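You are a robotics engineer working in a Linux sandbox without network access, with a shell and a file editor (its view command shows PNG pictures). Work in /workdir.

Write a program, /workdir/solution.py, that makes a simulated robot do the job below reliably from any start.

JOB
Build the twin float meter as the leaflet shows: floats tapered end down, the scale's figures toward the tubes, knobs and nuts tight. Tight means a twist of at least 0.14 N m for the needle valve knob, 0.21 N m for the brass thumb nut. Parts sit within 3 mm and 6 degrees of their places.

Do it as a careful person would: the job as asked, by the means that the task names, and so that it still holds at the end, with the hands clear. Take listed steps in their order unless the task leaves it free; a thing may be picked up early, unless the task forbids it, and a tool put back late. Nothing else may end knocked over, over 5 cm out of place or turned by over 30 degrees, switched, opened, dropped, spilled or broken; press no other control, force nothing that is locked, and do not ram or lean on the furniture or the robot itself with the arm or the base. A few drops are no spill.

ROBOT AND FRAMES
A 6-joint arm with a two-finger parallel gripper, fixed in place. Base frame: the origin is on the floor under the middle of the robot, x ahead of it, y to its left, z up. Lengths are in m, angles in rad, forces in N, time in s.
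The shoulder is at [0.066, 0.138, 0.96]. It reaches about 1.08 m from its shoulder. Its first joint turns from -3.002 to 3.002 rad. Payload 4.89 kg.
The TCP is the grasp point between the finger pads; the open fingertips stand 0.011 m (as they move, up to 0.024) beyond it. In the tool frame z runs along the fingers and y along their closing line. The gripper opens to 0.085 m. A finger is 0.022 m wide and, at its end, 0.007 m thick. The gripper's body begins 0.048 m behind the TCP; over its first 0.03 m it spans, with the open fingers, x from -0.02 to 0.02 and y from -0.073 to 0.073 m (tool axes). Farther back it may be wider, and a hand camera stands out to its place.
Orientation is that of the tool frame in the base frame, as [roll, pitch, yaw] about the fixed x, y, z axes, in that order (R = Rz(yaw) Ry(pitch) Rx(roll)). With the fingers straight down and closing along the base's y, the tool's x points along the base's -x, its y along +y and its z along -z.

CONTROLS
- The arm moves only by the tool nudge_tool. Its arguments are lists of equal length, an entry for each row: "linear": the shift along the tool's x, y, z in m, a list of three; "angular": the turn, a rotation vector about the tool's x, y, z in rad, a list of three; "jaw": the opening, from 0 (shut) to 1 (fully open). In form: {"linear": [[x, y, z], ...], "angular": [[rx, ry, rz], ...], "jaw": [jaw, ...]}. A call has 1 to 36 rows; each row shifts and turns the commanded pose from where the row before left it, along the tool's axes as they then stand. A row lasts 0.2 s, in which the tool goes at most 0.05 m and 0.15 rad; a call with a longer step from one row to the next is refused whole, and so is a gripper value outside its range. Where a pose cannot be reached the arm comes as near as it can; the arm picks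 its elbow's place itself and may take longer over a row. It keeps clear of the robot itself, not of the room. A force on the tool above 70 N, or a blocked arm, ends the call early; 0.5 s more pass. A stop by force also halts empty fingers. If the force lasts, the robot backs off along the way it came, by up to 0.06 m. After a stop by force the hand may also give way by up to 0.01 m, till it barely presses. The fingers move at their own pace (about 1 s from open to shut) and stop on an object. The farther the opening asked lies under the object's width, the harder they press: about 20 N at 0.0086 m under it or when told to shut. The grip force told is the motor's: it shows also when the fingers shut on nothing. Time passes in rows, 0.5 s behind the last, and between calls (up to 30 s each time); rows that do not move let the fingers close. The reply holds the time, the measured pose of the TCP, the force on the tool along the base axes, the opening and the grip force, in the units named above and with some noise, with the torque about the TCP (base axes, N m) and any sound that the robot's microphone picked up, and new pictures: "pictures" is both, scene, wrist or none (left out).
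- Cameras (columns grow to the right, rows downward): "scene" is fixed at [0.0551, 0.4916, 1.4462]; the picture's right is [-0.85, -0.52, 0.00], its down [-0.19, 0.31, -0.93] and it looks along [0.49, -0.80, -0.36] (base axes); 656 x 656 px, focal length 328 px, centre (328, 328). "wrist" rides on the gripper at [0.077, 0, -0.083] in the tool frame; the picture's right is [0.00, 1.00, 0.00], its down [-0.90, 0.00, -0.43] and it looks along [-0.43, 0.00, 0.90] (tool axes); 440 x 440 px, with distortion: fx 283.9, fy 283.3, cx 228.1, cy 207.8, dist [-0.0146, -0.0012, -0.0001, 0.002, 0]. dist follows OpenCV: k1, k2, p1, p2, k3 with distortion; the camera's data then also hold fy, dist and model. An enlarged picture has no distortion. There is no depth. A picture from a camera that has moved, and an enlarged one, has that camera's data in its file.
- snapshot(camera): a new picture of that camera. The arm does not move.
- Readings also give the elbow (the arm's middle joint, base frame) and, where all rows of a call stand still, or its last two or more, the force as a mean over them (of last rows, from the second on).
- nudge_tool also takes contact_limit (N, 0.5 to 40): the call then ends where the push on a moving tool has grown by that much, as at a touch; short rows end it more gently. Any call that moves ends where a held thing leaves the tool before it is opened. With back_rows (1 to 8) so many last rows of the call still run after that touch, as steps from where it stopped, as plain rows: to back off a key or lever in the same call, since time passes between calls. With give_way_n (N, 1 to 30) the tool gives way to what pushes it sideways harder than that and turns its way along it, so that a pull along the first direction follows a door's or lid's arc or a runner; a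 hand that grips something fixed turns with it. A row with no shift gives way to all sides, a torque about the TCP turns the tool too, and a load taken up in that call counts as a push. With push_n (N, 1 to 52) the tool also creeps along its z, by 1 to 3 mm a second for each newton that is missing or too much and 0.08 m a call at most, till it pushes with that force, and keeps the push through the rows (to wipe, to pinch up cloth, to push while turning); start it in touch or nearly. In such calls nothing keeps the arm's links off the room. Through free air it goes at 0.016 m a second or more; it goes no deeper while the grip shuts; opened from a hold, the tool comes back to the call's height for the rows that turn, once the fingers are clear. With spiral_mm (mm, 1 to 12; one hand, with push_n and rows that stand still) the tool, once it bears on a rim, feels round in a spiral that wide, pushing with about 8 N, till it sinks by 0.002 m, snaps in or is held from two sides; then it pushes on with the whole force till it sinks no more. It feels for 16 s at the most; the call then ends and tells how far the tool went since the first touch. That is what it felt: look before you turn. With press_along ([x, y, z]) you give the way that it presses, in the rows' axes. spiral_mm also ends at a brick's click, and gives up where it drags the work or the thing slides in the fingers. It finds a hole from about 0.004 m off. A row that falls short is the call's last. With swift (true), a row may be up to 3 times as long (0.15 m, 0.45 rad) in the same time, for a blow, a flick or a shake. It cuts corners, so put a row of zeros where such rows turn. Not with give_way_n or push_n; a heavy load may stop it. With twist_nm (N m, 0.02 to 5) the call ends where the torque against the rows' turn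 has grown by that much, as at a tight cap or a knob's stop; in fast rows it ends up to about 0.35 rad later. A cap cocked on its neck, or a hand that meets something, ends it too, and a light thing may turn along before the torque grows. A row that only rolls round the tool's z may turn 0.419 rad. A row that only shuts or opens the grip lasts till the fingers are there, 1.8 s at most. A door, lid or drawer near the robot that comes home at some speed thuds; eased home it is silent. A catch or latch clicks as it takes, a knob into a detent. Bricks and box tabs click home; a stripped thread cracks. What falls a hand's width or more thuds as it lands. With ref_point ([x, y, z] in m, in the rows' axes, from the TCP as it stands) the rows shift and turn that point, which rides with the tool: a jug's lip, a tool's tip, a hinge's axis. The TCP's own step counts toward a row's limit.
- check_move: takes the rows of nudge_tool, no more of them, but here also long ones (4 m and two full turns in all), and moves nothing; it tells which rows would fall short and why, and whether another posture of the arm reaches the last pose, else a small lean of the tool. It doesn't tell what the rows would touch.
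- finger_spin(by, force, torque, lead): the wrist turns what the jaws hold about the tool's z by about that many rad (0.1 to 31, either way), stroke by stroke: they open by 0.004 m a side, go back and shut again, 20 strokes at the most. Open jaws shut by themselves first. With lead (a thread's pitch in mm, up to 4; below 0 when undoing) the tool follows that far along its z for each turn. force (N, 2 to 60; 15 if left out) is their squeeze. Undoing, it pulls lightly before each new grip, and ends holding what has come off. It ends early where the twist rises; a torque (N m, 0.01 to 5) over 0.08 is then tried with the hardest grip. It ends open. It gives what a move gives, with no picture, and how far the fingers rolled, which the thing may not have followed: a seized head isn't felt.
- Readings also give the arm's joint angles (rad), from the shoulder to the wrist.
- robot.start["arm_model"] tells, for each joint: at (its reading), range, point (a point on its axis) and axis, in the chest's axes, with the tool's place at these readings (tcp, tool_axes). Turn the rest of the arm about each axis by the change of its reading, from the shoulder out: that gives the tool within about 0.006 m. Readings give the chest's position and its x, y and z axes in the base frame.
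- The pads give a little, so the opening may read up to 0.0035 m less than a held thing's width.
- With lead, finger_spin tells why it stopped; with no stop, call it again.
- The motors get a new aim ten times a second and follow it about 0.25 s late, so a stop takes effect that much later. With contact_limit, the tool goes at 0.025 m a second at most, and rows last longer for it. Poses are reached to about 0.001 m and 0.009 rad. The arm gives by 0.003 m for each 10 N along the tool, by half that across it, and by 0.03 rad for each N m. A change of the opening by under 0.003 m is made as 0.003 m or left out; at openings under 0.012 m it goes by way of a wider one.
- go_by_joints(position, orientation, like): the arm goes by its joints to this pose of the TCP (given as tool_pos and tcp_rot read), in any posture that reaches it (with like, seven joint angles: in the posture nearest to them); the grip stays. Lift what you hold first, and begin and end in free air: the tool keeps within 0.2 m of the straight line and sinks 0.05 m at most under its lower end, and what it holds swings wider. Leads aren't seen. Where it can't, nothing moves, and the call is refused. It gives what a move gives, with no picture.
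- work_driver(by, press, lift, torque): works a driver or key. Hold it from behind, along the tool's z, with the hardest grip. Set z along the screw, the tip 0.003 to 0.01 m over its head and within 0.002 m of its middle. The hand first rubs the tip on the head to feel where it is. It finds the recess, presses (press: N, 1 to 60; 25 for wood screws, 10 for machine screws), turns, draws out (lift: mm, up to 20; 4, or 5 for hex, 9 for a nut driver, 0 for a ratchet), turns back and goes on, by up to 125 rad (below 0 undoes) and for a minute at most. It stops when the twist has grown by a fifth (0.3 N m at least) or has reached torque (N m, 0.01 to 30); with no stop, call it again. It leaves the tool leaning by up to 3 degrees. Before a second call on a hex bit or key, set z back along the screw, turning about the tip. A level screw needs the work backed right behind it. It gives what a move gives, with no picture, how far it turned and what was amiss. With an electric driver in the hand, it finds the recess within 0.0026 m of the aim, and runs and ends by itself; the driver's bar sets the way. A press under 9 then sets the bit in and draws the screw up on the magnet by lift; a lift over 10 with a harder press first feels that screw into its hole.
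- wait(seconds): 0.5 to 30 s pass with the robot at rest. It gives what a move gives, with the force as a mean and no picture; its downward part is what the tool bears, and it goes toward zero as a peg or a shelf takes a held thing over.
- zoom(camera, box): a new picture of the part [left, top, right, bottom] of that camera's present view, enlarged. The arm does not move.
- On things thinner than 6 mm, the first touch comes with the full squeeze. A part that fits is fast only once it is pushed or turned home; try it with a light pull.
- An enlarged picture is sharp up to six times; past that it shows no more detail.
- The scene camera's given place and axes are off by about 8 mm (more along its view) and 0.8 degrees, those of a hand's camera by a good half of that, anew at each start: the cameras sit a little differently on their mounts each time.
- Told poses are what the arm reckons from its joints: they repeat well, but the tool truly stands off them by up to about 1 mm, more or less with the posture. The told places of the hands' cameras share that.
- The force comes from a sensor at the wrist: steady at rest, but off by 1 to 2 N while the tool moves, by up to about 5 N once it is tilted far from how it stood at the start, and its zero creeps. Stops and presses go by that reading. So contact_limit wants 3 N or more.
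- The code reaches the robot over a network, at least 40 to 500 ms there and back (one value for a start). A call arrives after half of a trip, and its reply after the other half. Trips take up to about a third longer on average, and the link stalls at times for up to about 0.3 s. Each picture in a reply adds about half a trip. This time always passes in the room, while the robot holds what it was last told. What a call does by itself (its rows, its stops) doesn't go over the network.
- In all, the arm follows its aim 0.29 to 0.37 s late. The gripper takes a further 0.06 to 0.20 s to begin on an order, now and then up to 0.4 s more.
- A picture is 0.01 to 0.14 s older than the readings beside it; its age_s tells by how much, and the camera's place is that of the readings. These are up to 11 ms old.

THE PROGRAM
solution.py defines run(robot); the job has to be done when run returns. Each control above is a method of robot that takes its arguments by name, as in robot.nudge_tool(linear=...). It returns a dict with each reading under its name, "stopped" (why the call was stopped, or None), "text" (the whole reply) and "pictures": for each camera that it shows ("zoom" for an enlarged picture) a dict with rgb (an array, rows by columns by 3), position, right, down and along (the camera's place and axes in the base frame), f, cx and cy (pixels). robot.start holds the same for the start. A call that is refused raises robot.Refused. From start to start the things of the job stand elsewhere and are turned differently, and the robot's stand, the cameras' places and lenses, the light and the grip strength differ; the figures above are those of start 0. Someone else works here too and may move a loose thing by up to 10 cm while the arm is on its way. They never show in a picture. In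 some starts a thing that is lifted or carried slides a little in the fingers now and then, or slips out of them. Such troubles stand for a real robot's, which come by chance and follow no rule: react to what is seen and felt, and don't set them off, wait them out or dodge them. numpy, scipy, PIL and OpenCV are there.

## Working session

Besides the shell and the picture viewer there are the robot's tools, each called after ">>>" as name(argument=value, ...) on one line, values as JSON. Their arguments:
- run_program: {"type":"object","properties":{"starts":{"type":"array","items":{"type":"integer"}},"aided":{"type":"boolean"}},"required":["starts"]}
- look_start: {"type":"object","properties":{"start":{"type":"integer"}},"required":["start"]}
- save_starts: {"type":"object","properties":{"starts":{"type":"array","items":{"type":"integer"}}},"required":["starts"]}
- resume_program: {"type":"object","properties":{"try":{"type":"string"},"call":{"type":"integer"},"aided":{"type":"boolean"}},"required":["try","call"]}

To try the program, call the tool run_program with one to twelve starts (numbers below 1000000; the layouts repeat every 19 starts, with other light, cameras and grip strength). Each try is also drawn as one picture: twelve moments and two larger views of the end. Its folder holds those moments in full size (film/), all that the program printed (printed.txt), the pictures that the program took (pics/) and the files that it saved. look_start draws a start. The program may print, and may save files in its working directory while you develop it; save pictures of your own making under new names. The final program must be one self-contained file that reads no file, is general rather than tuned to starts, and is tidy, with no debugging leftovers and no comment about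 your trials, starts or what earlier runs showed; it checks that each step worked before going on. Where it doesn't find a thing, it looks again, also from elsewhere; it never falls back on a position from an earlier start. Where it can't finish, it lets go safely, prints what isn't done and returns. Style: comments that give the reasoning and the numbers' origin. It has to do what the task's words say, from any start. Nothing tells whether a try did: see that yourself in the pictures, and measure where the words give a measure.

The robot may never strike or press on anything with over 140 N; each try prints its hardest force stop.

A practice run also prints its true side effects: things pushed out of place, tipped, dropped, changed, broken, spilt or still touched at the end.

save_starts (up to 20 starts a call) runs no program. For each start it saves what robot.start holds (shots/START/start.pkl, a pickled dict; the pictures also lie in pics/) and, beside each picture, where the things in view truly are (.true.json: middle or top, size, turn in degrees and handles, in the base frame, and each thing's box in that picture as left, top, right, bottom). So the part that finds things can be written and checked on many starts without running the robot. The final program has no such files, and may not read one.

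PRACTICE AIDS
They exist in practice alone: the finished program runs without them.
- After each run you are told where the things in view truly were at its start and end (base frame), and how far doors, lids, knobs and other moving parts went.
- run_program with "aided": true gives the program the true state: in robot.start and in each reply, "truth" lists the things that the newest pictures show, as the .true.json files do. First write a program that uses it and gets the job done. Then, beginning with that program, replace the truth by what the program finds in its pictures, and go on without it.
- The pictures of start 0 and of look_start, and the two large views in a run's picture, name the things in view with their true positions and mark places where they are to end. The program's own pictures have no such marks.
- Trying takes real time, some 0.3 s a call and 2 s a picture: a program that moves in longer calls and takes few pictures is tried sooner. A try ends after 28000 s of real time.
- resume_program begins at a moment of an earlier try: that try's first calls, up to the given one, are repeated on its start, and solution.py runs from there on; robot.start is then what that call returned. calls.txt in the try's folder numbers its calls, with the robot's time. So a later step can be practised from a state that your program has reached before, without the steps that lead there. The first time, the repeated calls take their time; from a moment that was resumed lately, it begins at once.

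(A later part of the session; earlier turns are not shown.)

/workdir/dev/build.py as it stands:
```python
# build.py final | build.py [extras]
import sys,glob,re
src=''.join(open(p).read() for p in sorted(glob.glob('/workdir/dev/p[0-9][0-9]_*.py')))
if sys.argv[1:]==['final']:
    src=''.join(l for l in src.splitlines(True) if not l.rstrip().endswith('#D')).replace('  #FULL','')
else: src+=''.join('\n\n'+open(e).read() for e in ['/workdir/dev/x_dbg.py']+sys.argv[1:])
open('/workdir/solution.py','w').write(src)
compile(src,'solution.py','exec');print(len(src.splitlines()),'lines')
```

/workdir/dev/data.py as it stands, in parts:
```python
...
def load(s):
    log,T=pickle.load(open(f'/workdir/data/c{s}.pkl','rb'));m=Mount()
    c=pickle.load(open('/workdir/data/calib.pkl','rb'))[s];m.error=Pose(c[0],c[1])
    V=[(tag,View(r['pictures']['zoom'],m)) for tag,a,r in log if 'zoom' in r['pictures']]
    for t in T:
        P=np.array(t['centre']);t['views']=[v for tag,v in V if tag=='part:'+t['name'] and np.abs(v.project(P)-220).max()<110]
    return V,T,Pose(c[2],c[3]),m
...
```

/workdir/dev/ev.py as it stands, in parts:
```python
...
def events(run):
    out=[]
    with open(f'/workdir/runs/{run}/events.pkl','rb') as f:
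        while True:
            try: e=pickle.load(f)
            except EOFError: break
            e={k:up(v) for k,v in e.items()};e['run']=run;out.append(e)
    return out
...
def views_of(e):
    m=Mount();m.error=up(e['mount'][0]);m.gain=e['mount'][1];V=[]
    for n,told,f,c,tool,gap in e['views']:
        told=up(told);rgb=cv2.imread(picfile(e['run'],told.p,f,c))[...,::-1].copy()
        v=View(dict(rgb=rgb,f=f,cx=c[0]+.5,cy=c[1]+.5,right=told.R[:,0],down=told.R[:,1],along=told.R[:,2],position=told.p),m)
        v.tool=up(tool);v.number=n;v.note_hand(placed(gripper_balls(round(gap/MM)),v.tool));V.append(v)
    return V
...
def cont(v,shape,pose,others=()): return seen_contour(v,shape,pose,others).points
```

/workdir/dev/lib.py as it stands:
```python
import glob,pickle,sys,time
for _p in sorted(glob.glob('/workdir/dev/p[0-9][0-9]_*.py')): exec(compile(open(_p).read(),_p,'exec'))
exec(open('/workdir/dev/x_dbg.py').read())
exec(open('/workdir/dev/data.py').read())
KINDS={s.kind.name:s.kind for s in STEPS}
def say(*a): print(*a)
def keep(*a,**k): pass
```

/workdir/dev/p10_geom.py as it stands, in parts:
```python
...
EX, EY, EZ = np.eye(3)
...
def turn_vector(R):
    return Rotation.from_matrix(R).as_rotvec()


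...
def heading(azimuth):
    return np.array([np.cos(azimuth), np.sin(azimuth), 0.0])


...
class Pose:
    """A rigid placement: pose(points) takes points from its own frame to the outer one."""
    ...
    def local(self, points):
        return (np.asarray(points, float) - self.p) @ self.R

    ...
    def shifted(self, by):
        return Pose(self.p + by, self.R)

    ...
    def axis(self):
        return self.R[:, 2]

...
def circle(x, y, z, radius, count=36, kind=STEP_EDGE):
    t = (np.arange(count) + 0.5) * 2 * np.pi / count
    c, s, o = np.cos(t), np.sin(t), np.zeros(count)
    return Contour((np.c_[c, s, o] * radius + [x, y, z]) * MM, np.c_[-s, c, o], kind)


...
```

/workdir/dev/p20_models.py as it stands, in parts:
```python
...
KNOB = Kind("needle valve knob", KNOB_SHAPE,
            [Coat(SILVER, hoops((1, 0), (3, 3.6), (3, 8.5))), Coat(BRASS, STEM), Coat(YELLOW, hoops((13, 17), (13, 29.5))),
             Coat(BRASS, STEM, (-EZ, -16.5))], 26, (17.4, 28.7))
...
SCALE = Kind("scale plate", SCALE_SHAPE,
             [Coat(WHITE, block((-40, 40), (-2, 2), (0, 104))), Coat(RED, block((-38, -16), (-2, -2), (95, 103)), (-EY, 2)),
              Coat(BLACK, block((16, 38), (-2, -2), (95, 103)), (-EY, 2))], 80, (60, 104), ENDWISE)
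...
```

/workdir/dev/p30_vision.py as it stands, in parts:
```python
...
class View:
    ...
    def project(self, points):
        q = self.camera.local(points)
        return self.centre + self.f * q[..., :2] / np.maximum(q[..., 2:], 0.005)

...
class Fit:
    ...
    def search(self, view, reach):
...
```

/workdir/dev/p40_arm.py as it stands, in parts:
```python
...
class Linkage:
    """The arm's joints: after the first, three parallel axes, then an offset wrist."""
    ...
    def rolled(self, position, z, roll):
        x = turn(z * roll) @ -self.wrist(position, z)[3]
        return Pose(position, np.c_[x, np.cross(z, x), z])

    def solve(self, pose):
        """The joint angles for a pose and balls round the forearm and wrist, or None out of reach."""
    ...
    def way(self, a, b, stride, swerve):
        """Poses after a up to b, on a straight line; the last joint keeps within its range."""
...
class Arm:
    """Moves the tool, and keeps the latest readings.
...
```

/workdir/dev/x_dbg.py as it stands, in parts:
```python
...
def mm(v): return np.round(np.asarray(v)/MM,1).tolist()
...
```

```bash
cd /workdir; awk '/===== scale/{n++} n>=1' runs/017_start3/log.txt | sed 's/np.float64//g' | cut -c1-140 | awk 'NR>=7&&NR<=11'; awk '/===== scale/{n++} n>=1' runs/017_start3/log.txt | grep -v "  lower" | sed 's/np.float64//g' | cut -c1-170 | sed -n 22,40p; cat > /tmp/v.py <<'E'
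exec(open('/workdir/dev/ev.py').read())
def pic(run,tag,n,k=0,kind=None,key='pose'):
    e=[e for e in events(run) if e['tag']==tag and e['n']==n][0];v=views_of(e)[k];im=v.rgb.copy()
    if kind is not None:
        for q in v.project(cont(v,kind.shape,e[key])): cv2.circle(im,tuple(np.rint(q).astype(int).tolist()),1,(255,0,255),-1)
    return cv2.resize(im,(420,420))
def sheet(ims,c=3):
    while len(ims)%c: ims.append(ims[0]*0)
    cv2.imwrite('/workdir/pics/a.png',np.vstack([np.hstack(ims[i:i+c]) for i in range(0,len(ims),c)])[...,::-1])
E
cp /tmp/v.py dev/vv.py; cat > /tmp/a.py <<'E'
exec(open('/workdir/dev/vv.py').read())
sheet([pic('017_start8','inspect',176),pic('017_start8','hover',181,0,KNOB),pic('017_start6','inspect',58),pic('017_start3','inhand',414,0,SCALE,'fit'),pic('017_start3','base',417),pic('017_start5','check',434,0,SCALE)])
E
python3 /tmp/a.py
```

```text
  1388  419   lower False 9.7 [-1.1 -0.3  0. ] [-0.01 -0.12 -0.04] [0.0, 0.0, 0.0]
  1388  419 feel [0.0, 0.0, 0.0] above 9.7 off [-0.4, -0.4, 9.7]
  1392  422   lower False 9.2 [-1.3 -0.1  0.3] [ 0.   -0.22 -0.05] [0.0, 0.0, 0.0]
  1392  422 feel [0.3, -0.3, -0.0] above 9.2 off [0.2, 0.5, 9.3]
  1397  425   lower False 9.5 [-1.3  0.   0.2] [-0.03 -0.17 -0.04] [0.0, 0.0, 0.0]
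  1459  467 feel [-1.6, 1.6, 0.0] above 9.2 off [-1.6, 0.7, 9.2]
  1473  471 inhand 0.35 88 [0.42, 0.42, 0.37, 0.2, 0.17] True [0.4, -0.6, 0.1] [ 0.1  0.6 -0. ] gap 79.9
  1485  473 TROUBLE the arm was stopped on its way: stopped in row 5: the force on the tool changed by as much as was asked; the commanded pose now lies on the row's line
  1499  477 inhand 0.43 89 [0.42, 0.34, 0.35, 0.23, 0.24] True [-0.9, 0.1, -0.1] [-0.  -0.6 -0.2] gap 79.9
  1511  480 HEARD ['heard: thud']
  1511  480 STOPPED stopped in row 8: the held thing left the tool; the commanded pose is now the measured one
  1523  486 inspect 2 ['scale plate q0.45 c0.30 s0.09 e0.23 n74 at [329.0, 24.0, 59.0] tilt 175']
  1528  488 inspect 3 ['scale plate q0.00 c0.00 s0.00 e0.00 n1 at [431.0, 24.0, 52.0] tilt 180']
  1564  518 guesses scale plate 50 [((1.36), [0.582, -0.082, 0.022]), ((0.85), [0.582, -0.107, 0.014]), ((0.83), [0.582, -0.068, 0.015]), ((0.61), [0.232, 0.029, 0.025])]
  1576  522 inspect 2 ['scale plate q0.10 c0.98 s0.92 e0.04 n155 at [612.0, -80.0, 57.0] tilt 171']
  1584  526 inspect 2 ['scale plate q0.09 c0.99 s0.94 e0.04 n114 at [620.0, -121.0, 42.0] tilt 64']
  1592  530 inspect 2 ['scale plate q0.09 c0.98 s0.93 e0.03 n174 at [610.0, -74.0, 52.0] tilt 0']
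  1592  530 guesses scale plate 10 [((0.57), [0.546, -0.016, 0.052]), ((0.51), [0.573, 0.078, 0.027])]
  1602  534 inspect 2 ['scale plate q0.39 c0.95 s0.67 e0.11 n156 at [581.0, 0.0, 23.0] tilt 100']
  1611  538 inspect 2 ['scale plate q0.07 c1.00 s0.97 e0.04 n123 at [619.0, 76.0, 40.0] tilt 67']
  1705  608 guesses scale plate 50 [((1.15), [0.225, 0.404, 0.04]), ((0.67), [0.223, 0.415, 0.009])]
  1719  612 inspect 2 ['scale plate q0.51 c0.99 s0.63 e0.16 n181 at [244.0, 416.0, 33.0] tilt 109']
  1723  614 inspect 3 ['scale plate q0.42 c0.97 s0.65 e0.09 n235 at [243.0, 411.0, 38.0] tilt 71']
  1731  618 inspect 2 ['scale plate q0.37 c0.92 s0.64 e0.09 n181 at [227.0, 418.0, 15.0] tilt 88']
```

View /workdir/pics/a.png

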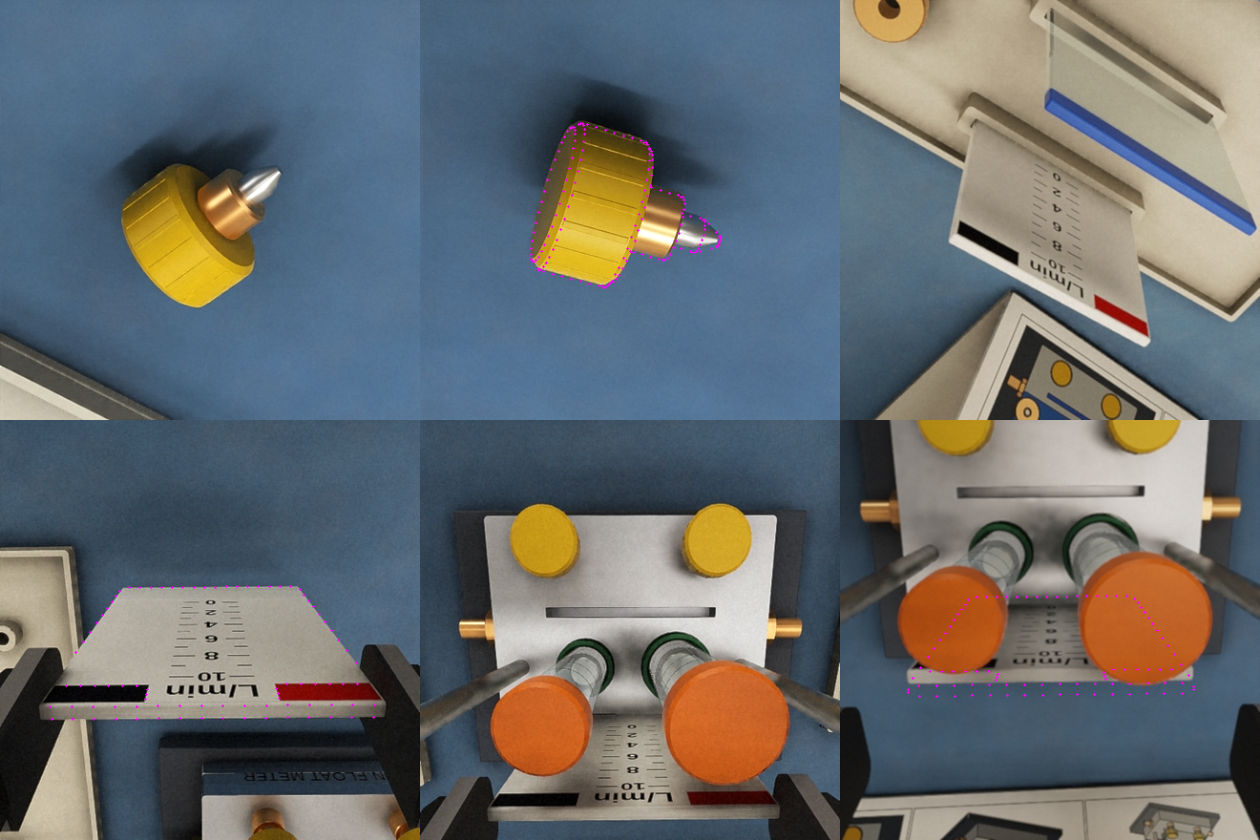

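```bash
cd /workdir; cat > /tmp/a.py <<'E'
exec(open('/workdir/dev/vv.py').read())
E=events('017_start3')
def held(n,tag):
    e=[e for e in E if e['tag']==tag and e['n']==n][0];v=views_of(e)[0];im=v.rgb.copy()
    for q in v.project(cont(v,SCALE.shape,e['tool']@e['in_hand'])): cv2.circle(im,tuple(np.rint(q).astype(int).tolist()),1,(255,0,255),-1)
    return cv2.resize(im,(420,420))
sheet([held(417,'base'),held(471,'inhand'),held(477,'inhand'),pic('017_start3','inspect',486),pic('017_start3','inspect',486,1),pic('017_start3','inspect',522)])
e=[e for e in events('017_start8') if e['tag']=='hover' and e['n'] in(158,181,196)]
L=Linkage(pickle.load(open('/workdir/shots/8/start.pkl','rb')))
for x in e: print(x['tool'].p.round(3),x['tool'].axis.round(2),mm(x['gap']),L.solve(x['tool'])[0].round(2),L.solve(x['tool'].shifted(-0.04*EZ))[0].round(2))
print(L.low,L.high)
E
python3 /tmp/a.py; sed -n '158,161p;181,185p' runs/017_start8/calls.txt
```

```text
[ 0.261 -0.534  0.803] [-0.81 -0.31 -0.5 ] 36.7 [-1.08  0.73  1.84  2.35  2.61 -1.32] [-1.08  0.82  1.83  2.43  2.61 -1.32]
[ 0.14  -0.426  0.89 ] [ 0.18 -0.22 -0.96] 37.6 [-1.84 -0.06  2.42  2.53  1.33 -0.68] [-1.84  0.05  2.47  2.69  1.33 -0.68]
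[ 0.139 -0.425  0.891] [ 0.2  -0.21 -0.96] 37.6 [-1.85 -0.06  2.41  2.5   1.32  0.16] [-1.85  0.05  2.46  2.66  1.32  0.16]
[-2.88706 -1.57806  0.25    -1.07192 -2.88706 -2.97433] [2.88706 1.87477 2.78234 4.68475 2.88706 2.97433]
158 418.4 s zoom
159 419.7 s nudge_tool
160 422.9 s nudge_tool
161 424.8 s nudge_tool
181 471.7 s zoom
182 473.0 s nudge_tool
183 474.1 s nudge_tool
184 476.0 s nudge_tool
185 478.3 s nudge_tool
```

View /workdir/pics/a.png

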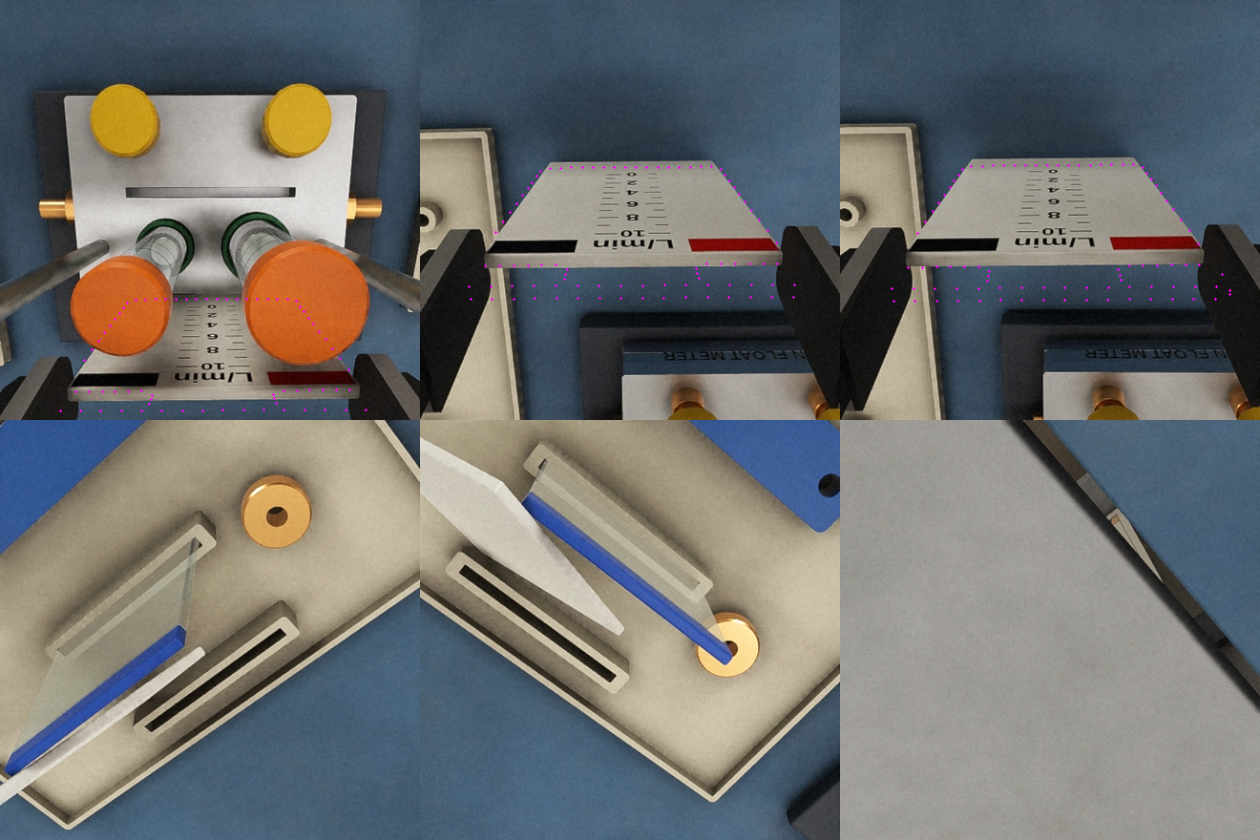

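```bash
cd /workdir; cat > dev/x_exp.py <<'E'
def run(robot):
    arm=Arm(robot);L=arm.linkage;rng=np.random.default_rng(0);out=[]
    while len(out)<500:
        az=rng.uniform(-1.95,0.5);r=rng.uniform(0.36,0.75)
        p=np.r_[L.root[:2]+r*heading(az)[:2],rng.uniform(0.78,1.1)]
        sl=rng.uniform(0,1.6)*rng.uniform(0.4,1);z=np.sin(sl)*heading(rng.uniform(-np.pi,np.pi))-np.cos(sl)*EZ
        goal=L.rolled(p,z,rng.uniform(-2.9,2.9))
        if L.solve(goal) is None: continue
        poses=L.way(arm.pose,goal,0.05,0.2)
        if len(poses)>36 or any(L.solve(q) is None for q in poses): continue
        rows=[(a.local(b.p),turn_vector(a.R.T@b.R)) for a,b in zip([arm.pose]+poses,poses)]
        try: r=robot.check_move(linear=[a.tolist() for a,b in rows],angular=[b.tolist() for a,b in rows],jaw=[0.5]*len(rows))
        except robot.Refused as e: r={'text':'REFUSED '+str(e)}
        out.append(([(q.p,q.R) for q in poses],{k:v for k,v in r.items() if k!='pictures'}))
    pickle.dump(out,open('checks.pkl','wb'))
E
python3 dev/build.py dev/x_exp.py
```

```text
2455 lines
```

>>> run_program(starts=[8], aided=true)

```text
start 8: the program ran to its end; ended at 42 s after 500 calls; force stops 0; side effects: none; picture: runs/018_start8/film.png
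truly, at the start (base frame, m): wide tube bush middle [0.474, -0.666, 0.753], turned -83.0 degrees; wide sight tube middle [0.677, -0.712, 0.794], turned -167.0 degrees; wide float middle [0.644, -0.587, 0.755], turned -146.0 degrees; wide float stop middle [0.563, -0.46, 0.75], turned -124.0 degrees; narrow tube bush middle [0.557, -0.601, 0.753], turned -45.0 degrees; narrow sight tube middle [0.529, -0.72, 0.794], turned 178.0 degrees; narrow float middle [0.534, -0.685, 0.755], turned -73.0 degrees; narrow float stop middle [0.459, -0.725, 0.754], turned 102.0 degrees; scale plate middle [0.015, -0.706, 0.796], turned -164.0 degrees; splash guard middle [-0.001, -0.652, 0.796], turned -164.0 degrees; head block middle [-0.022, -0.607, 0.752], turned -178.0 degrees; needle valve knob middle [0.11, -0.616, 0.759], turned -46.0 degrees; brass thumb nut middle [0.038, -0.737, 0.75], turned -75.0 degrees; needle valve knob middle [0.169, -0.493, 0.755], turned 2.0 degrees; brass thumb nut middle [-0.024, -0.463, 0.75], turned -157.0 degrees; float meter base middle [0.285, -0.66, 0.832], turned -180.0 degrees
truly, at the end (base frame, m): wide tube bush middle [0.474, -0.666, 0.753], turned -83.0 degrees; wide sight tube middle [0.677, -0.712, 0.794], turned -167.0 degrees; wide float middle [0.644, -0.587, 0.755], turned -146.0 degrees; wide float stop middle [0.563, -0.46, 0.75], turned -124.0 degrees; narrow tube bush middle [0.557, -0.601, 0.753], turned -45.0 degrees; narrow sight tube middle [0.529, -0.72, 0.794], turned 178.0 degrees; narrow float middle [0.534, -0.685, 0.755], turned -73.0 degrees; narrow float stop middle [0.459, -0.725, 0.754], turned 102.0 degrees; scale plate middle [0.015, -0.706, 0.796], turned -164.0 degrees; splash guard middle [-0.001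, -0.652, 0.796], turned -164.0 degrees; head block middle [-0.022, -0.607, 0.752], turned -178.0 degrees; needle valve knob middle [0.11, -0.616, 0.759], turned -46.0 degrees; brass thumb nut middle [0.038, -0.737, 0.75], turned -75.0 degrees; needle valve knob middle [0.169, -0.493, 0.755], turned 2.0 degrees; brass thumb nut middle [-0.024, -0.463, 0.75], turned -157.0 degrees; float meter base middle [0.285, -0.66, 0.832], turned -180.0 degrees
```

```bash
cd /workdir; python3 - <<'E'
import pickle,collections,re,glob
O=pickle.load(open(sorted(glob.glob('runs/*/checks.pkl'))[-1],'rb'))
print(O[0][1].keys())
C=collections.Counter(re.sub(r'[-0-9.]+','#',o[1]['text'])[:330] for o in O)
for k,v in C.most_common(7): print(v,repr(k))
print([o[1] for o in O if 'short' in o[1]['text']][0])
E
ls runs/017_start8/film | head -20
```

```text
dict_keys(['stopped', 'text', 'every row is in reach', 'truth'])
435 'every row is in reach'
15 "would fall short: row #, #, # (row #: the arm would meet the robot's body; short by # m and # rad; no clear posture reaches the last pose from here; it does with the tool turned by [#, #, #] rad about the base axes)"
10 "would fall short: row #, # (row #: the arm would meet the robot's body; short by # m and # rad; no clear posture reaches the last pose from here; it does with the tool turned by [#, #, #] rad about the base axes)"
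8 "would fall short: row #, #, #, # (row #: the arm would meet the robot's body; short by # m and # rad; no clear posture reaches the last pose from here; it does with the tool turned by [#, #, #] rad about the base axes)"
6 "would fall short: row #, #, #, # (row #: the arm would meet the robot's body; short by # m and # rad; no clear posture reaches the last pose from here)"
5 "would fall short: row # (row #: the arm would meet the robot's body; short by # m and # rad; no clear posture reaches the last pose from here; it does with the tool turned by [#, #, #] rad about the base axes)"
4 "would fall short: row #, #, #, #, #, # (row #: the arm would meet the robot's body; short by # m and # rad; no clear posture reaches the last pose from here; it does with the tool turned by [#, #, #] rad about the base axes)"
{'stopped': None, 'text': "would fall short: row 7, 8, 9, 10 (row 7: the arm would meet the robot's body; short by 0.016 m and 0.052 rad; no clear posture reaches the last pose from here)", 'would fall short': "row 7, 8, 9, 10 (row 7: the arm would meet the robot's body; short by 0.016 m and 0.052 rad; no clear posture reaches the last pose from here)", 'truth': [{'name': 'wide tube bush', 'centre': [0.474, -0.666, 0.753], 'size': [0.033, 0.033, 0.018], 'yaw': -83.0, 'tilt': 0, 'foot_top_z': [0.744, 0.762]}, {'name': 'wide sight tube', 'centre': [0.677, -0.712, 0.794], 'size': [0.026, 0.026, 0.1], 'yaw': -167.0, 'tilt': 0, 'foot_top_z': [0.744, 0.844]}, {'name': 'wide float', 'centre': [0.644, -0.587, 0.755], 'size': [0.018, 0.018, 0.023], 'yaw': -146.0, 'tilt': 0, 'foot_top_z': [0.744, 0.767]}, {'name': 'wide float stop', 'centre': [0.563, -0.46, 0.75], 'size': [0.029, 0.029, 0.02], 'yaw': -124.0, 'tilt': 0, 'foot_top_z': [0.74, 0.76]}, {'name': 'narrow tube bush',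 'centre': [0.557, -0.601, 0.753], 'size': [0.027, 0.027, 0.018], 'yaw': -45.0, 'tilt': 0, 'foot_top_z': [0.744, 0.762]}, {'name': 'narrow sight tube', 'centre': [0.529, -0.72, 0.794], 'size': [0.02, 0.02, 0.1], 'yaw': 178.0, 'tilt': 0, 'foot_top_z': [0.744, 0.844]}, {'name': 'narrow float', 'centre': [0.534, -0.685, 0.755], 'size': [0.013, 0.013, 0.023], 'yaw': -73.0, 'tilt': 0, 'foot_top_z': [0.744, 0.767]}, {'name': 'narrow float stop', 'centre': [0.459, -0.725, 0.754], 'size': [0.023, 0.023, 0.02], 'yaw': 102.0, 'tilt': 0, 'foot_top_z': [0.744, 0.764]}, {'name': 'scale plate', 'centre': [0.015, -0.706, 0.796], 'size': [0.08, 0.004, 0.104], 'yaw': -164.0, 'tilt': 0, 'foot_top_z': [0.744, 0.848]}, {'name': 'splash guard', 'centre': [-0.001, -0.652, 0.796], 'size': [0.08, 0.004, 0.104], 'yaw': -164.0, 'tilt': 0, 'foot_top_z': [0.744, 0.848]}, {'name': 'head block', 'centre': [-0.022, -0.607, 0.752], 'size': [0.132, 0.034, 0.016], 'yaw': -178.0, 'tilt': 0, 'foot_top_z': [0.744, 0.76]}, {'name': 'needle valve knob', 'centre': [0.11, -0.616, 0.759], 'size': [0.026, 0.026, 0.03], 'yaw': -46.0, 'tilt': 0, 'foot_top_z': [0.744, 0.774]}, {'name': 'brass thumb nut', 'centre': [0.038, -0.737, 0.75], 'size': [0.028, 0.028, 0.015], 'yaw': -75.0, 'tilt': 21, 'foot_top_z': [0.738, 0.762]}, {'name': 'needle valve knob', 'centre': [0.169, -0.493, 0.755], 'size': [0.026, 0.026, 0.03], 'yaw': 2.0, 'tilt': 0, 'foot_top_z': [0.74, 0.77]}, {'name': 'brass thumb nut', 'centre': [-0.024, -0.463, 0.75], 'size': [0.028, 0.028, 0.015], 'yaw': -157.0, 'tilt': 21, 'foot_top_z': [0.737, 0.762]}, {'name': 'float meter base', 'centre': [0.285, -0.66, 0.832], 'size': [0.18, 0.136, 0.184], 'yaw': -180.0, 'tilt': 0, 'foot_top_z': [0.74, 0.924]}]}
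00_0s.png
01_22s.png
02_51s.png
03_76s.png
04_122s.png
05_199s.png
06_252s.png
07_334s.png
08_404s.png
09_476s.png
10_587s.png
11_660s.png
```

```bash
cd /workdir; cat > /tmp/a.py <<'E'
exec(open('/workdir/dev/ev.py').read())
import re,collections
O=pickle.load(open('runs/018_start8/checks.pkl','rb'));L=Linkage(pickle.load(open('/workdir/shots/8/start.pkl','rb')))
ok,bad=[],[]
print(collections.Counter(re.search(r'\(row \d+: ([^;]*)',r['text']).group(1) for _,r in O if 'short' in r['text']))
for poses,r in O:
    m=re.search(r'would fall short: row (\d+)',r['text']);k=int(m.group(1))-1 if m else len(poses)
    ok+=[Pose(*q) for q in poses[max(k-2,0):k]]
    if m: bad.append((Pose(*poses[k]),float(re.search(r'short by ([0-9.]+) m',r['text']).group(1)),r['text']))
def feat(p):
    a,b=L.solve(p);mid=p.p-L.hand*p.axis;corner=b[12,:3]
    return a,b,mid,corner
for p,s,t in bad[:22]:
    a,b,mid,corner=feat(p);print(s,a.round(2),'w1',b[6,:3].round(2),'mid',mid.round(2),'r %.2f'%np.hypot(*mid[:2]),'tcp',p.p.round(2))
pickle.dump(([(p.p,p.R) for p in ok],[(p.p,p.R,s) for p,s,t in bad]),open('/tmp/ob.pkl','wb'))
E
python3 /tmp/a.py
```

```text
Counter({"the arm would meet the robot's body": 65})
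0.016 [-2.01 -0.07  2.69  3.35  1.22 -1.38] w1 [-0.01 -0.15  1.04] mid [ 0.08 -0.27  1.11] r 0.29 tcp [ 0.09 -0.45  0.94]
0.006 [-2.01 -0.01  1.93  2.36  1.55  0.55] w1 [-0.09 -0.33  1.25] mid [-0.01 -0.47  1.29] r 0.47 tcp [-0.05 -0.56  1.07]
0.02 [-1.96  0.31  1.73  1.73  0.95  1.42] w1 [-0.12 -0.44  1.19] mid [-0.04 -0.58  1.16] r 0.58 tcp [ 0.12 -0.58  0.97]
0.012 [-1.99  0.33  2.34  2.81  1.09  1.99] w1 [-0.07 -0.29  1.01] mid [ 0.01 -0.43  1.02] r 0.43 tcp [ 0.1  -0.5   0.81]
0.009 [-1.93 -0.38  2.41  2.27  1.71 -0.37] w1 [-0.01 -0.18  1.18] mid [ 0.08 -0.32  1.2 ] r 0.33 tcp [ 0.03 -0.36  0.97]
0.019 [-1.91 -0.22  2.06  1.8   1.16  0.42] w1 [-0.04 -0.27  1.27] mid [ 0.06 -0.41  1.27] r 0.41 tcp [ 0.15 -0.43  1.04]
0.037 [-1.94  0.01  2.37  2.37  1.76 -1.43] w1 [-0.04 -0.26  1.1 ] mid [ 0.05 -0.4   1.1 ] r 0.40 tcp [ 0.01 -0.38  0.86]
0.04 [-1.94  0.17  2.51  3.33  1.61 -0.27] w1 [-0.03 -0.23  1.03] mid [ 0.07 -0.35  1.09] r 0.36 tcp [ 0.01 -0.49  0.9 ]
0.019 [-1.9  -0.25  2.11  1.87  1.57  0.79] w1 [-0.03 -0.26  1.26] mid [ 0.07 -0.4   1.26] r 0.40 tcp [ 0.07 -0.4   1.02]
0.004 [-1.93  0.28  1.76  1.39  0.92  1.56] w1 [-0.11 -0.44  1.19] mid [-0.01 -0.56  1.13] r 0.56 tcp [ 0.17 -0.5   0.97]
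0.017 [-1.98  0.27  1.54  1.47  1.25 -2.35] w1 [-0.13 -0.45  1.28] mid [-0.05 -0.59  1.24] r 0.59 tcp [ 0.05 -0.55  1.03]
0.023 [-1.96  0.14  2.33  2.51  1.57 -2.22] w1 [-0.06 -0.28  1.08] mid [ 0.03 -0.42  1.08] r 0.43 tcp [ 0.03 -0.43  0.84]
0.012 [-1.94  0.32  2.    2.34  1.51  1.55] w1 [-0.09 -0.39  1.1 ] mid [-0.   -0.53  1.1 ] r 0.53 tcp [ 0.01 -0.54  0.86]
0.021 [-2.02  0.26  1.86  2.16  1.48  0.22] w1 [-0.13 -0.4   1.16] mid [-0.05 -0.55  1.17] r 0.55 tcp [-0.04 -0.56  0.93]
0.021 [-2.   -0.05  2.04  1.68  1.48  1.13] w1 [-0.08 -0.31  1.23] mid [ 0.   -0.45  1.2 ] r 0.45 tcp [ 0.05 -0.39  0.97]
0.012 [-1.88  0.15  2.53  3.32  1.4   1.03] w1 [-0.01 -0.23  1.03] mid [ 0.09 -0.34  1.09] r 0.36 tcp [ 0.09 -0.49  0.9 ]
0.012 [-1.93 -0.05  2.21  2.23  1.16 -0.96] w1 [-0.05 -0.29  1.17] mid [ 0.04 -0.43  1.18] r 0.43 tcp [ 0.13 -0.47  0.95]
0.005 [-1.88 -0.33  2.21  2.08  1.82  0.02] w1 [-0.01 -0.23  1.24] mid [ 0.09 -0.36  1.26] r 0.37 tcp [ 0.02 -0.39  1.03]
0.008 [-1.87 -0.21  2.26  2.04  1.35  0.44] w1 [-0.02 -0.25  1.19] mid [ 0.08 -0.38  1.19] r 0.39 tcp [ 0.13 -0.4   0.96]
0.022 [-1.97  0.2   2.35  3.19  1.32  1.6 ] w1 [-0.06 -0.28  1.05] mid [ 0.04 -0.41  1.11] r 0.41 tcp [ 0.04 -0.56  0.92]
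0.017 [-1.99  0.3   2.02  3.    0.6   0.39] w1 [-0.11 -0.38  1.1 ] mid [-0.02 -0.5   1.16] r 0.50 tcp [ 0.13 -0.66  1.05]
0.045 [-2.14 -0.51  2.43  2.14  0.94 -0.64] w1 [-0.03 -0.14  1.19] mid [ 0.03 -0.29  1.22] r 0.29 tcp [ 0.13 -0.4   1.02]
```

View /workdir/runs/017_start8/film/09_476s.png

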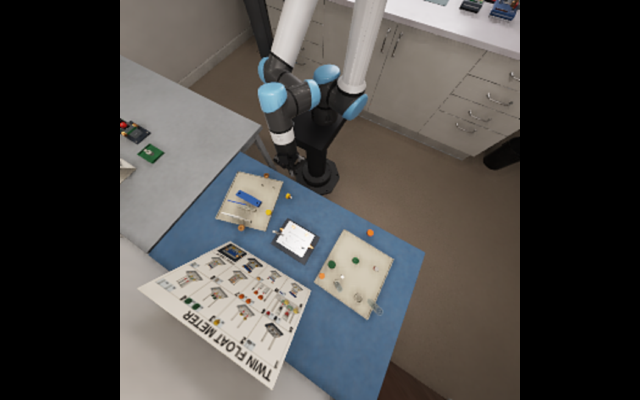

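```bash
cd /workdir; ls dev; wc -l dev/p*.py; cat dev/build.py; cat dev/sub.py; cat dev/x_dbg.py
```

```text
base0.py
build.py
collect.py
data.py
ev.py
fitbase.py
fitparts.py
lib.py
mkresume.py
mont.py
old
p10_geom.py
p20_models.py
p30_vision.py
p40_arm.py
p50_world.py
p60_grips.py
p65_recognise.py
p70_eyes.py
p75_fixtures.py
p80_finder.py
p85_hands.py
p88_screwing.py
p90_job.py
sub.py
summ.py
t1.py
t10.py
t11.py
t12.py
t13.py
t14.py
t15.py
t16.py
t17.py
t18.py
t19.py
t2.py
t3.py
t4.py
t5.py
t6.py
t7.py
t8.py
t9.py
u1.py
u2.py
u3.py
u4.py
v1.py
v2.py
v3.py
v4.py
v5.py
v6.py
v7.py
vv.py
w1.py
w2.py
x1.py
x2.py
x_common.py
x_dbg.py
x_exam.py
x_exp.py
x_short.py
x_state.py
x_undo.py
   263 dev/p10_geom.py
   215 dev/p20_models.py
   249 dev/p30_vision.py
   168 dev/p40_arm.py
   185 dev/p50_world.py
   140 dev/p60_grips.py
   223 dev/p65_recognise.py
    51 dev/p70_eyes.py
    95 dev/p75_fixtures.py
   237 dev/p80_finder.py
   257 dev/p85_hands.py
   141 dev/p88_screwing.py
   148 dev/p90_job.py
  2372 total
# build.py final | build.py [extras]
import sys,glob,re
src=''.join(open(p).read() for p in sorted(glob.glob('/workdir/dev/p[0-9][0-9]_*.py')))
if sys.argv[1:]==['final']:
    src=''.join(l for l in src.splitlines(True) if not l.rstrip().endswith('#D')).replace('  #FULL','')
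else: src+=''.join('\n\n'+open(e).read() for e in ['/workdir/dev/x_dbg.py']+sys.argv[1:])
open('/workdir/solution.py','w').write(src)
compile(src,'solution.py','exec');print(len(src.splitlines()),'lines')
def sub(p,*pairs):
    p='/workdir/dev/'+p;s=open(p).read()
    for a,b in pairs:
        assert s.count(a)==1,(a,s.count(a))
        s=s.replace(a,b)
    open(p,'w').write(s)
import pickle, traceback, time
SPY=[None];CAP=[2700]
def say(*a):
    with open('log.txt','a') as f: print(f'{SPY[0].clock:6.0f} {SPY[0].n:4d}' if SPY[0] else '',*a,file=f)
def mm(v): return np.round(np.asarray(v)/MM,1).tolist()
def heard(arm): return [l for l in arm.reply['text'].split('\n') if 'heard' in l]
def show(f,bench): return f"{f.kind.name} q{f.quality:.2f} c{f.cover:.2f} s{f.spill:.2f} e{f.support:.2f} n{f.points} at {np.round(bench.local(f.middle)/MM).tolist()} tilt {np.degrees(angle(f.pose.axis,EZ)):.0f}"
def _pk(x): return ('pose',x.p,x.R) if isinstance(x,Pose) else x
def keep(tag,world,views=(),**k):
    d=dict(tag=tag,n=SPY[0].n,tool=_pk(world.arm.pose),gap=world.arm.gap,held=world.held and world.held.name,in_hand=_pk(world.in_hand),
      things=[(t.name,'tube' if t.shape is TUBE_TRAY else '',_pk(t.pose),getattr(t,'on_base',None) is not None) for t in [world.base]+world.things+world.parts if t.pose is not None],
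      views=[(v.number,_pk(v.told),v.f,v.centre,_pk(v.tool),v.gap) for v in views],mount=views and (_pk(views[0].mount.error),views[0].mount.gain),**{a:_pk(b) for a,b in k.items()})
    with open('events.pkl','ab') as f: pickle.dump(d,f)
class Spy:
    def __init__(s,robot):
        s.r=robot;s.start=robot.start;s.Refused=robot.Refused;s.T={};s.upd(robot.start);s.n=0;s.clock=0;SPY[0]=s
    def upd(s,r):
        for t in r.get('truth',[]) or []:
            for k in list(s.T):
                if k[0]==t['name'] and (np.linalg.norm(np.subtract(k[1],t['centre']))<0.02 or not any(w in k[0] for w in('knob','nut'))): del s.T[k]
            s.T[(t['name'],tuple(t['centre']))]=t
        s.last=r.get('truth') or []
    def __getattr__(s,n):
        def call(**k):
            if s.clock>CAP[0]: raise RuntimeError('time cap')
            r=getattr(s.r,n)(**k);s.n+=1;s.clock=r.get('clock') or s.clock
            if 'truth' in r: s.upd(r)
            h=[l for l in r['text'].split('\n') if 'heard' in l]
            if h: say('HEARD',h)
            if r.get('stopped') and 'contact_limit' not in k and 'twist_nm' not in k: say('STOPPED',r['stopped'])
            return r
        return call
_zoom=Eyes.zoom
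def zoom(self,target,span):
    v=_zoom(self,target,span);v.number=SPY[0].n;v.tool=self.arm.pose;v.gap=self.arm.gap;return v
Eyes.zoom=zoom
_sort=Finder.sort_out
def sort_out(self,views):
    keep('survey',self.world,views=views,bench=self.bench,outline=self.outline);_sort(self,views)
Finder.sort_out=sort_out
def report(job):
    T=list(SPY[0].T.values())
    for p in [job.world.base]+job.world.things+job.world.parts:
        if p.pose is None: say('MISSING',p.name);continue
        c=[t for t in T if p.name in t['name']]
        if c:
            t=min(c,key=lambda t:np.linalg.norm(t['centre']-p.middle));e=(p.middle-t['centre'])[:2 if not isinstance(p,Part) else 3]
            tl=np.degrees(angle(p.pose.axis,EZ))
            say('found',p.name,mm(e),round(tl),t['tilt'],'WRONG' if np.linalg.norm(e)>0.003 or abs(tl-t['tilt'])>9 else '')
def nut_truth(job):
    if not SPY[0].T: return
    job.finder.eyes.zoom(job.world.base.pose((0,0,0.15)),0.3)
    say('truth',[(t['name'].split()[-1],round(mm(job.world.base.pose.local(t['centre']))[0]),t['foot_top_z'],t['tilt'],t['yaw']) for t in SPY[0].last if any(w in t['name'] for w in('nut','head','stop'))])
def finale(job):
    w=job.world;say('DONE',job.done,'cpu',round(time.process_time()))
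    if w.base.pose is not None and w.held is None:
        try:
            for az in (0.5,-0.5): v=job.finder.eyes.look(w.base.pose([0,0,0.1]),0.25,job.finder.front+az,0.9,0.4);keep('final',w,views=[v])
        except Trouble as e: say(e)
        for t in SPY[0].last: say('end',t['name'],mm(w.base.pose.local(t['centre'])),t['foot_top_z'],t['tilt'])
_run=run
def run(robot):
    try: _run(robot)
    except Exception: say(traceback.format_exc());print(traceback.format_exc()[-600:])
```

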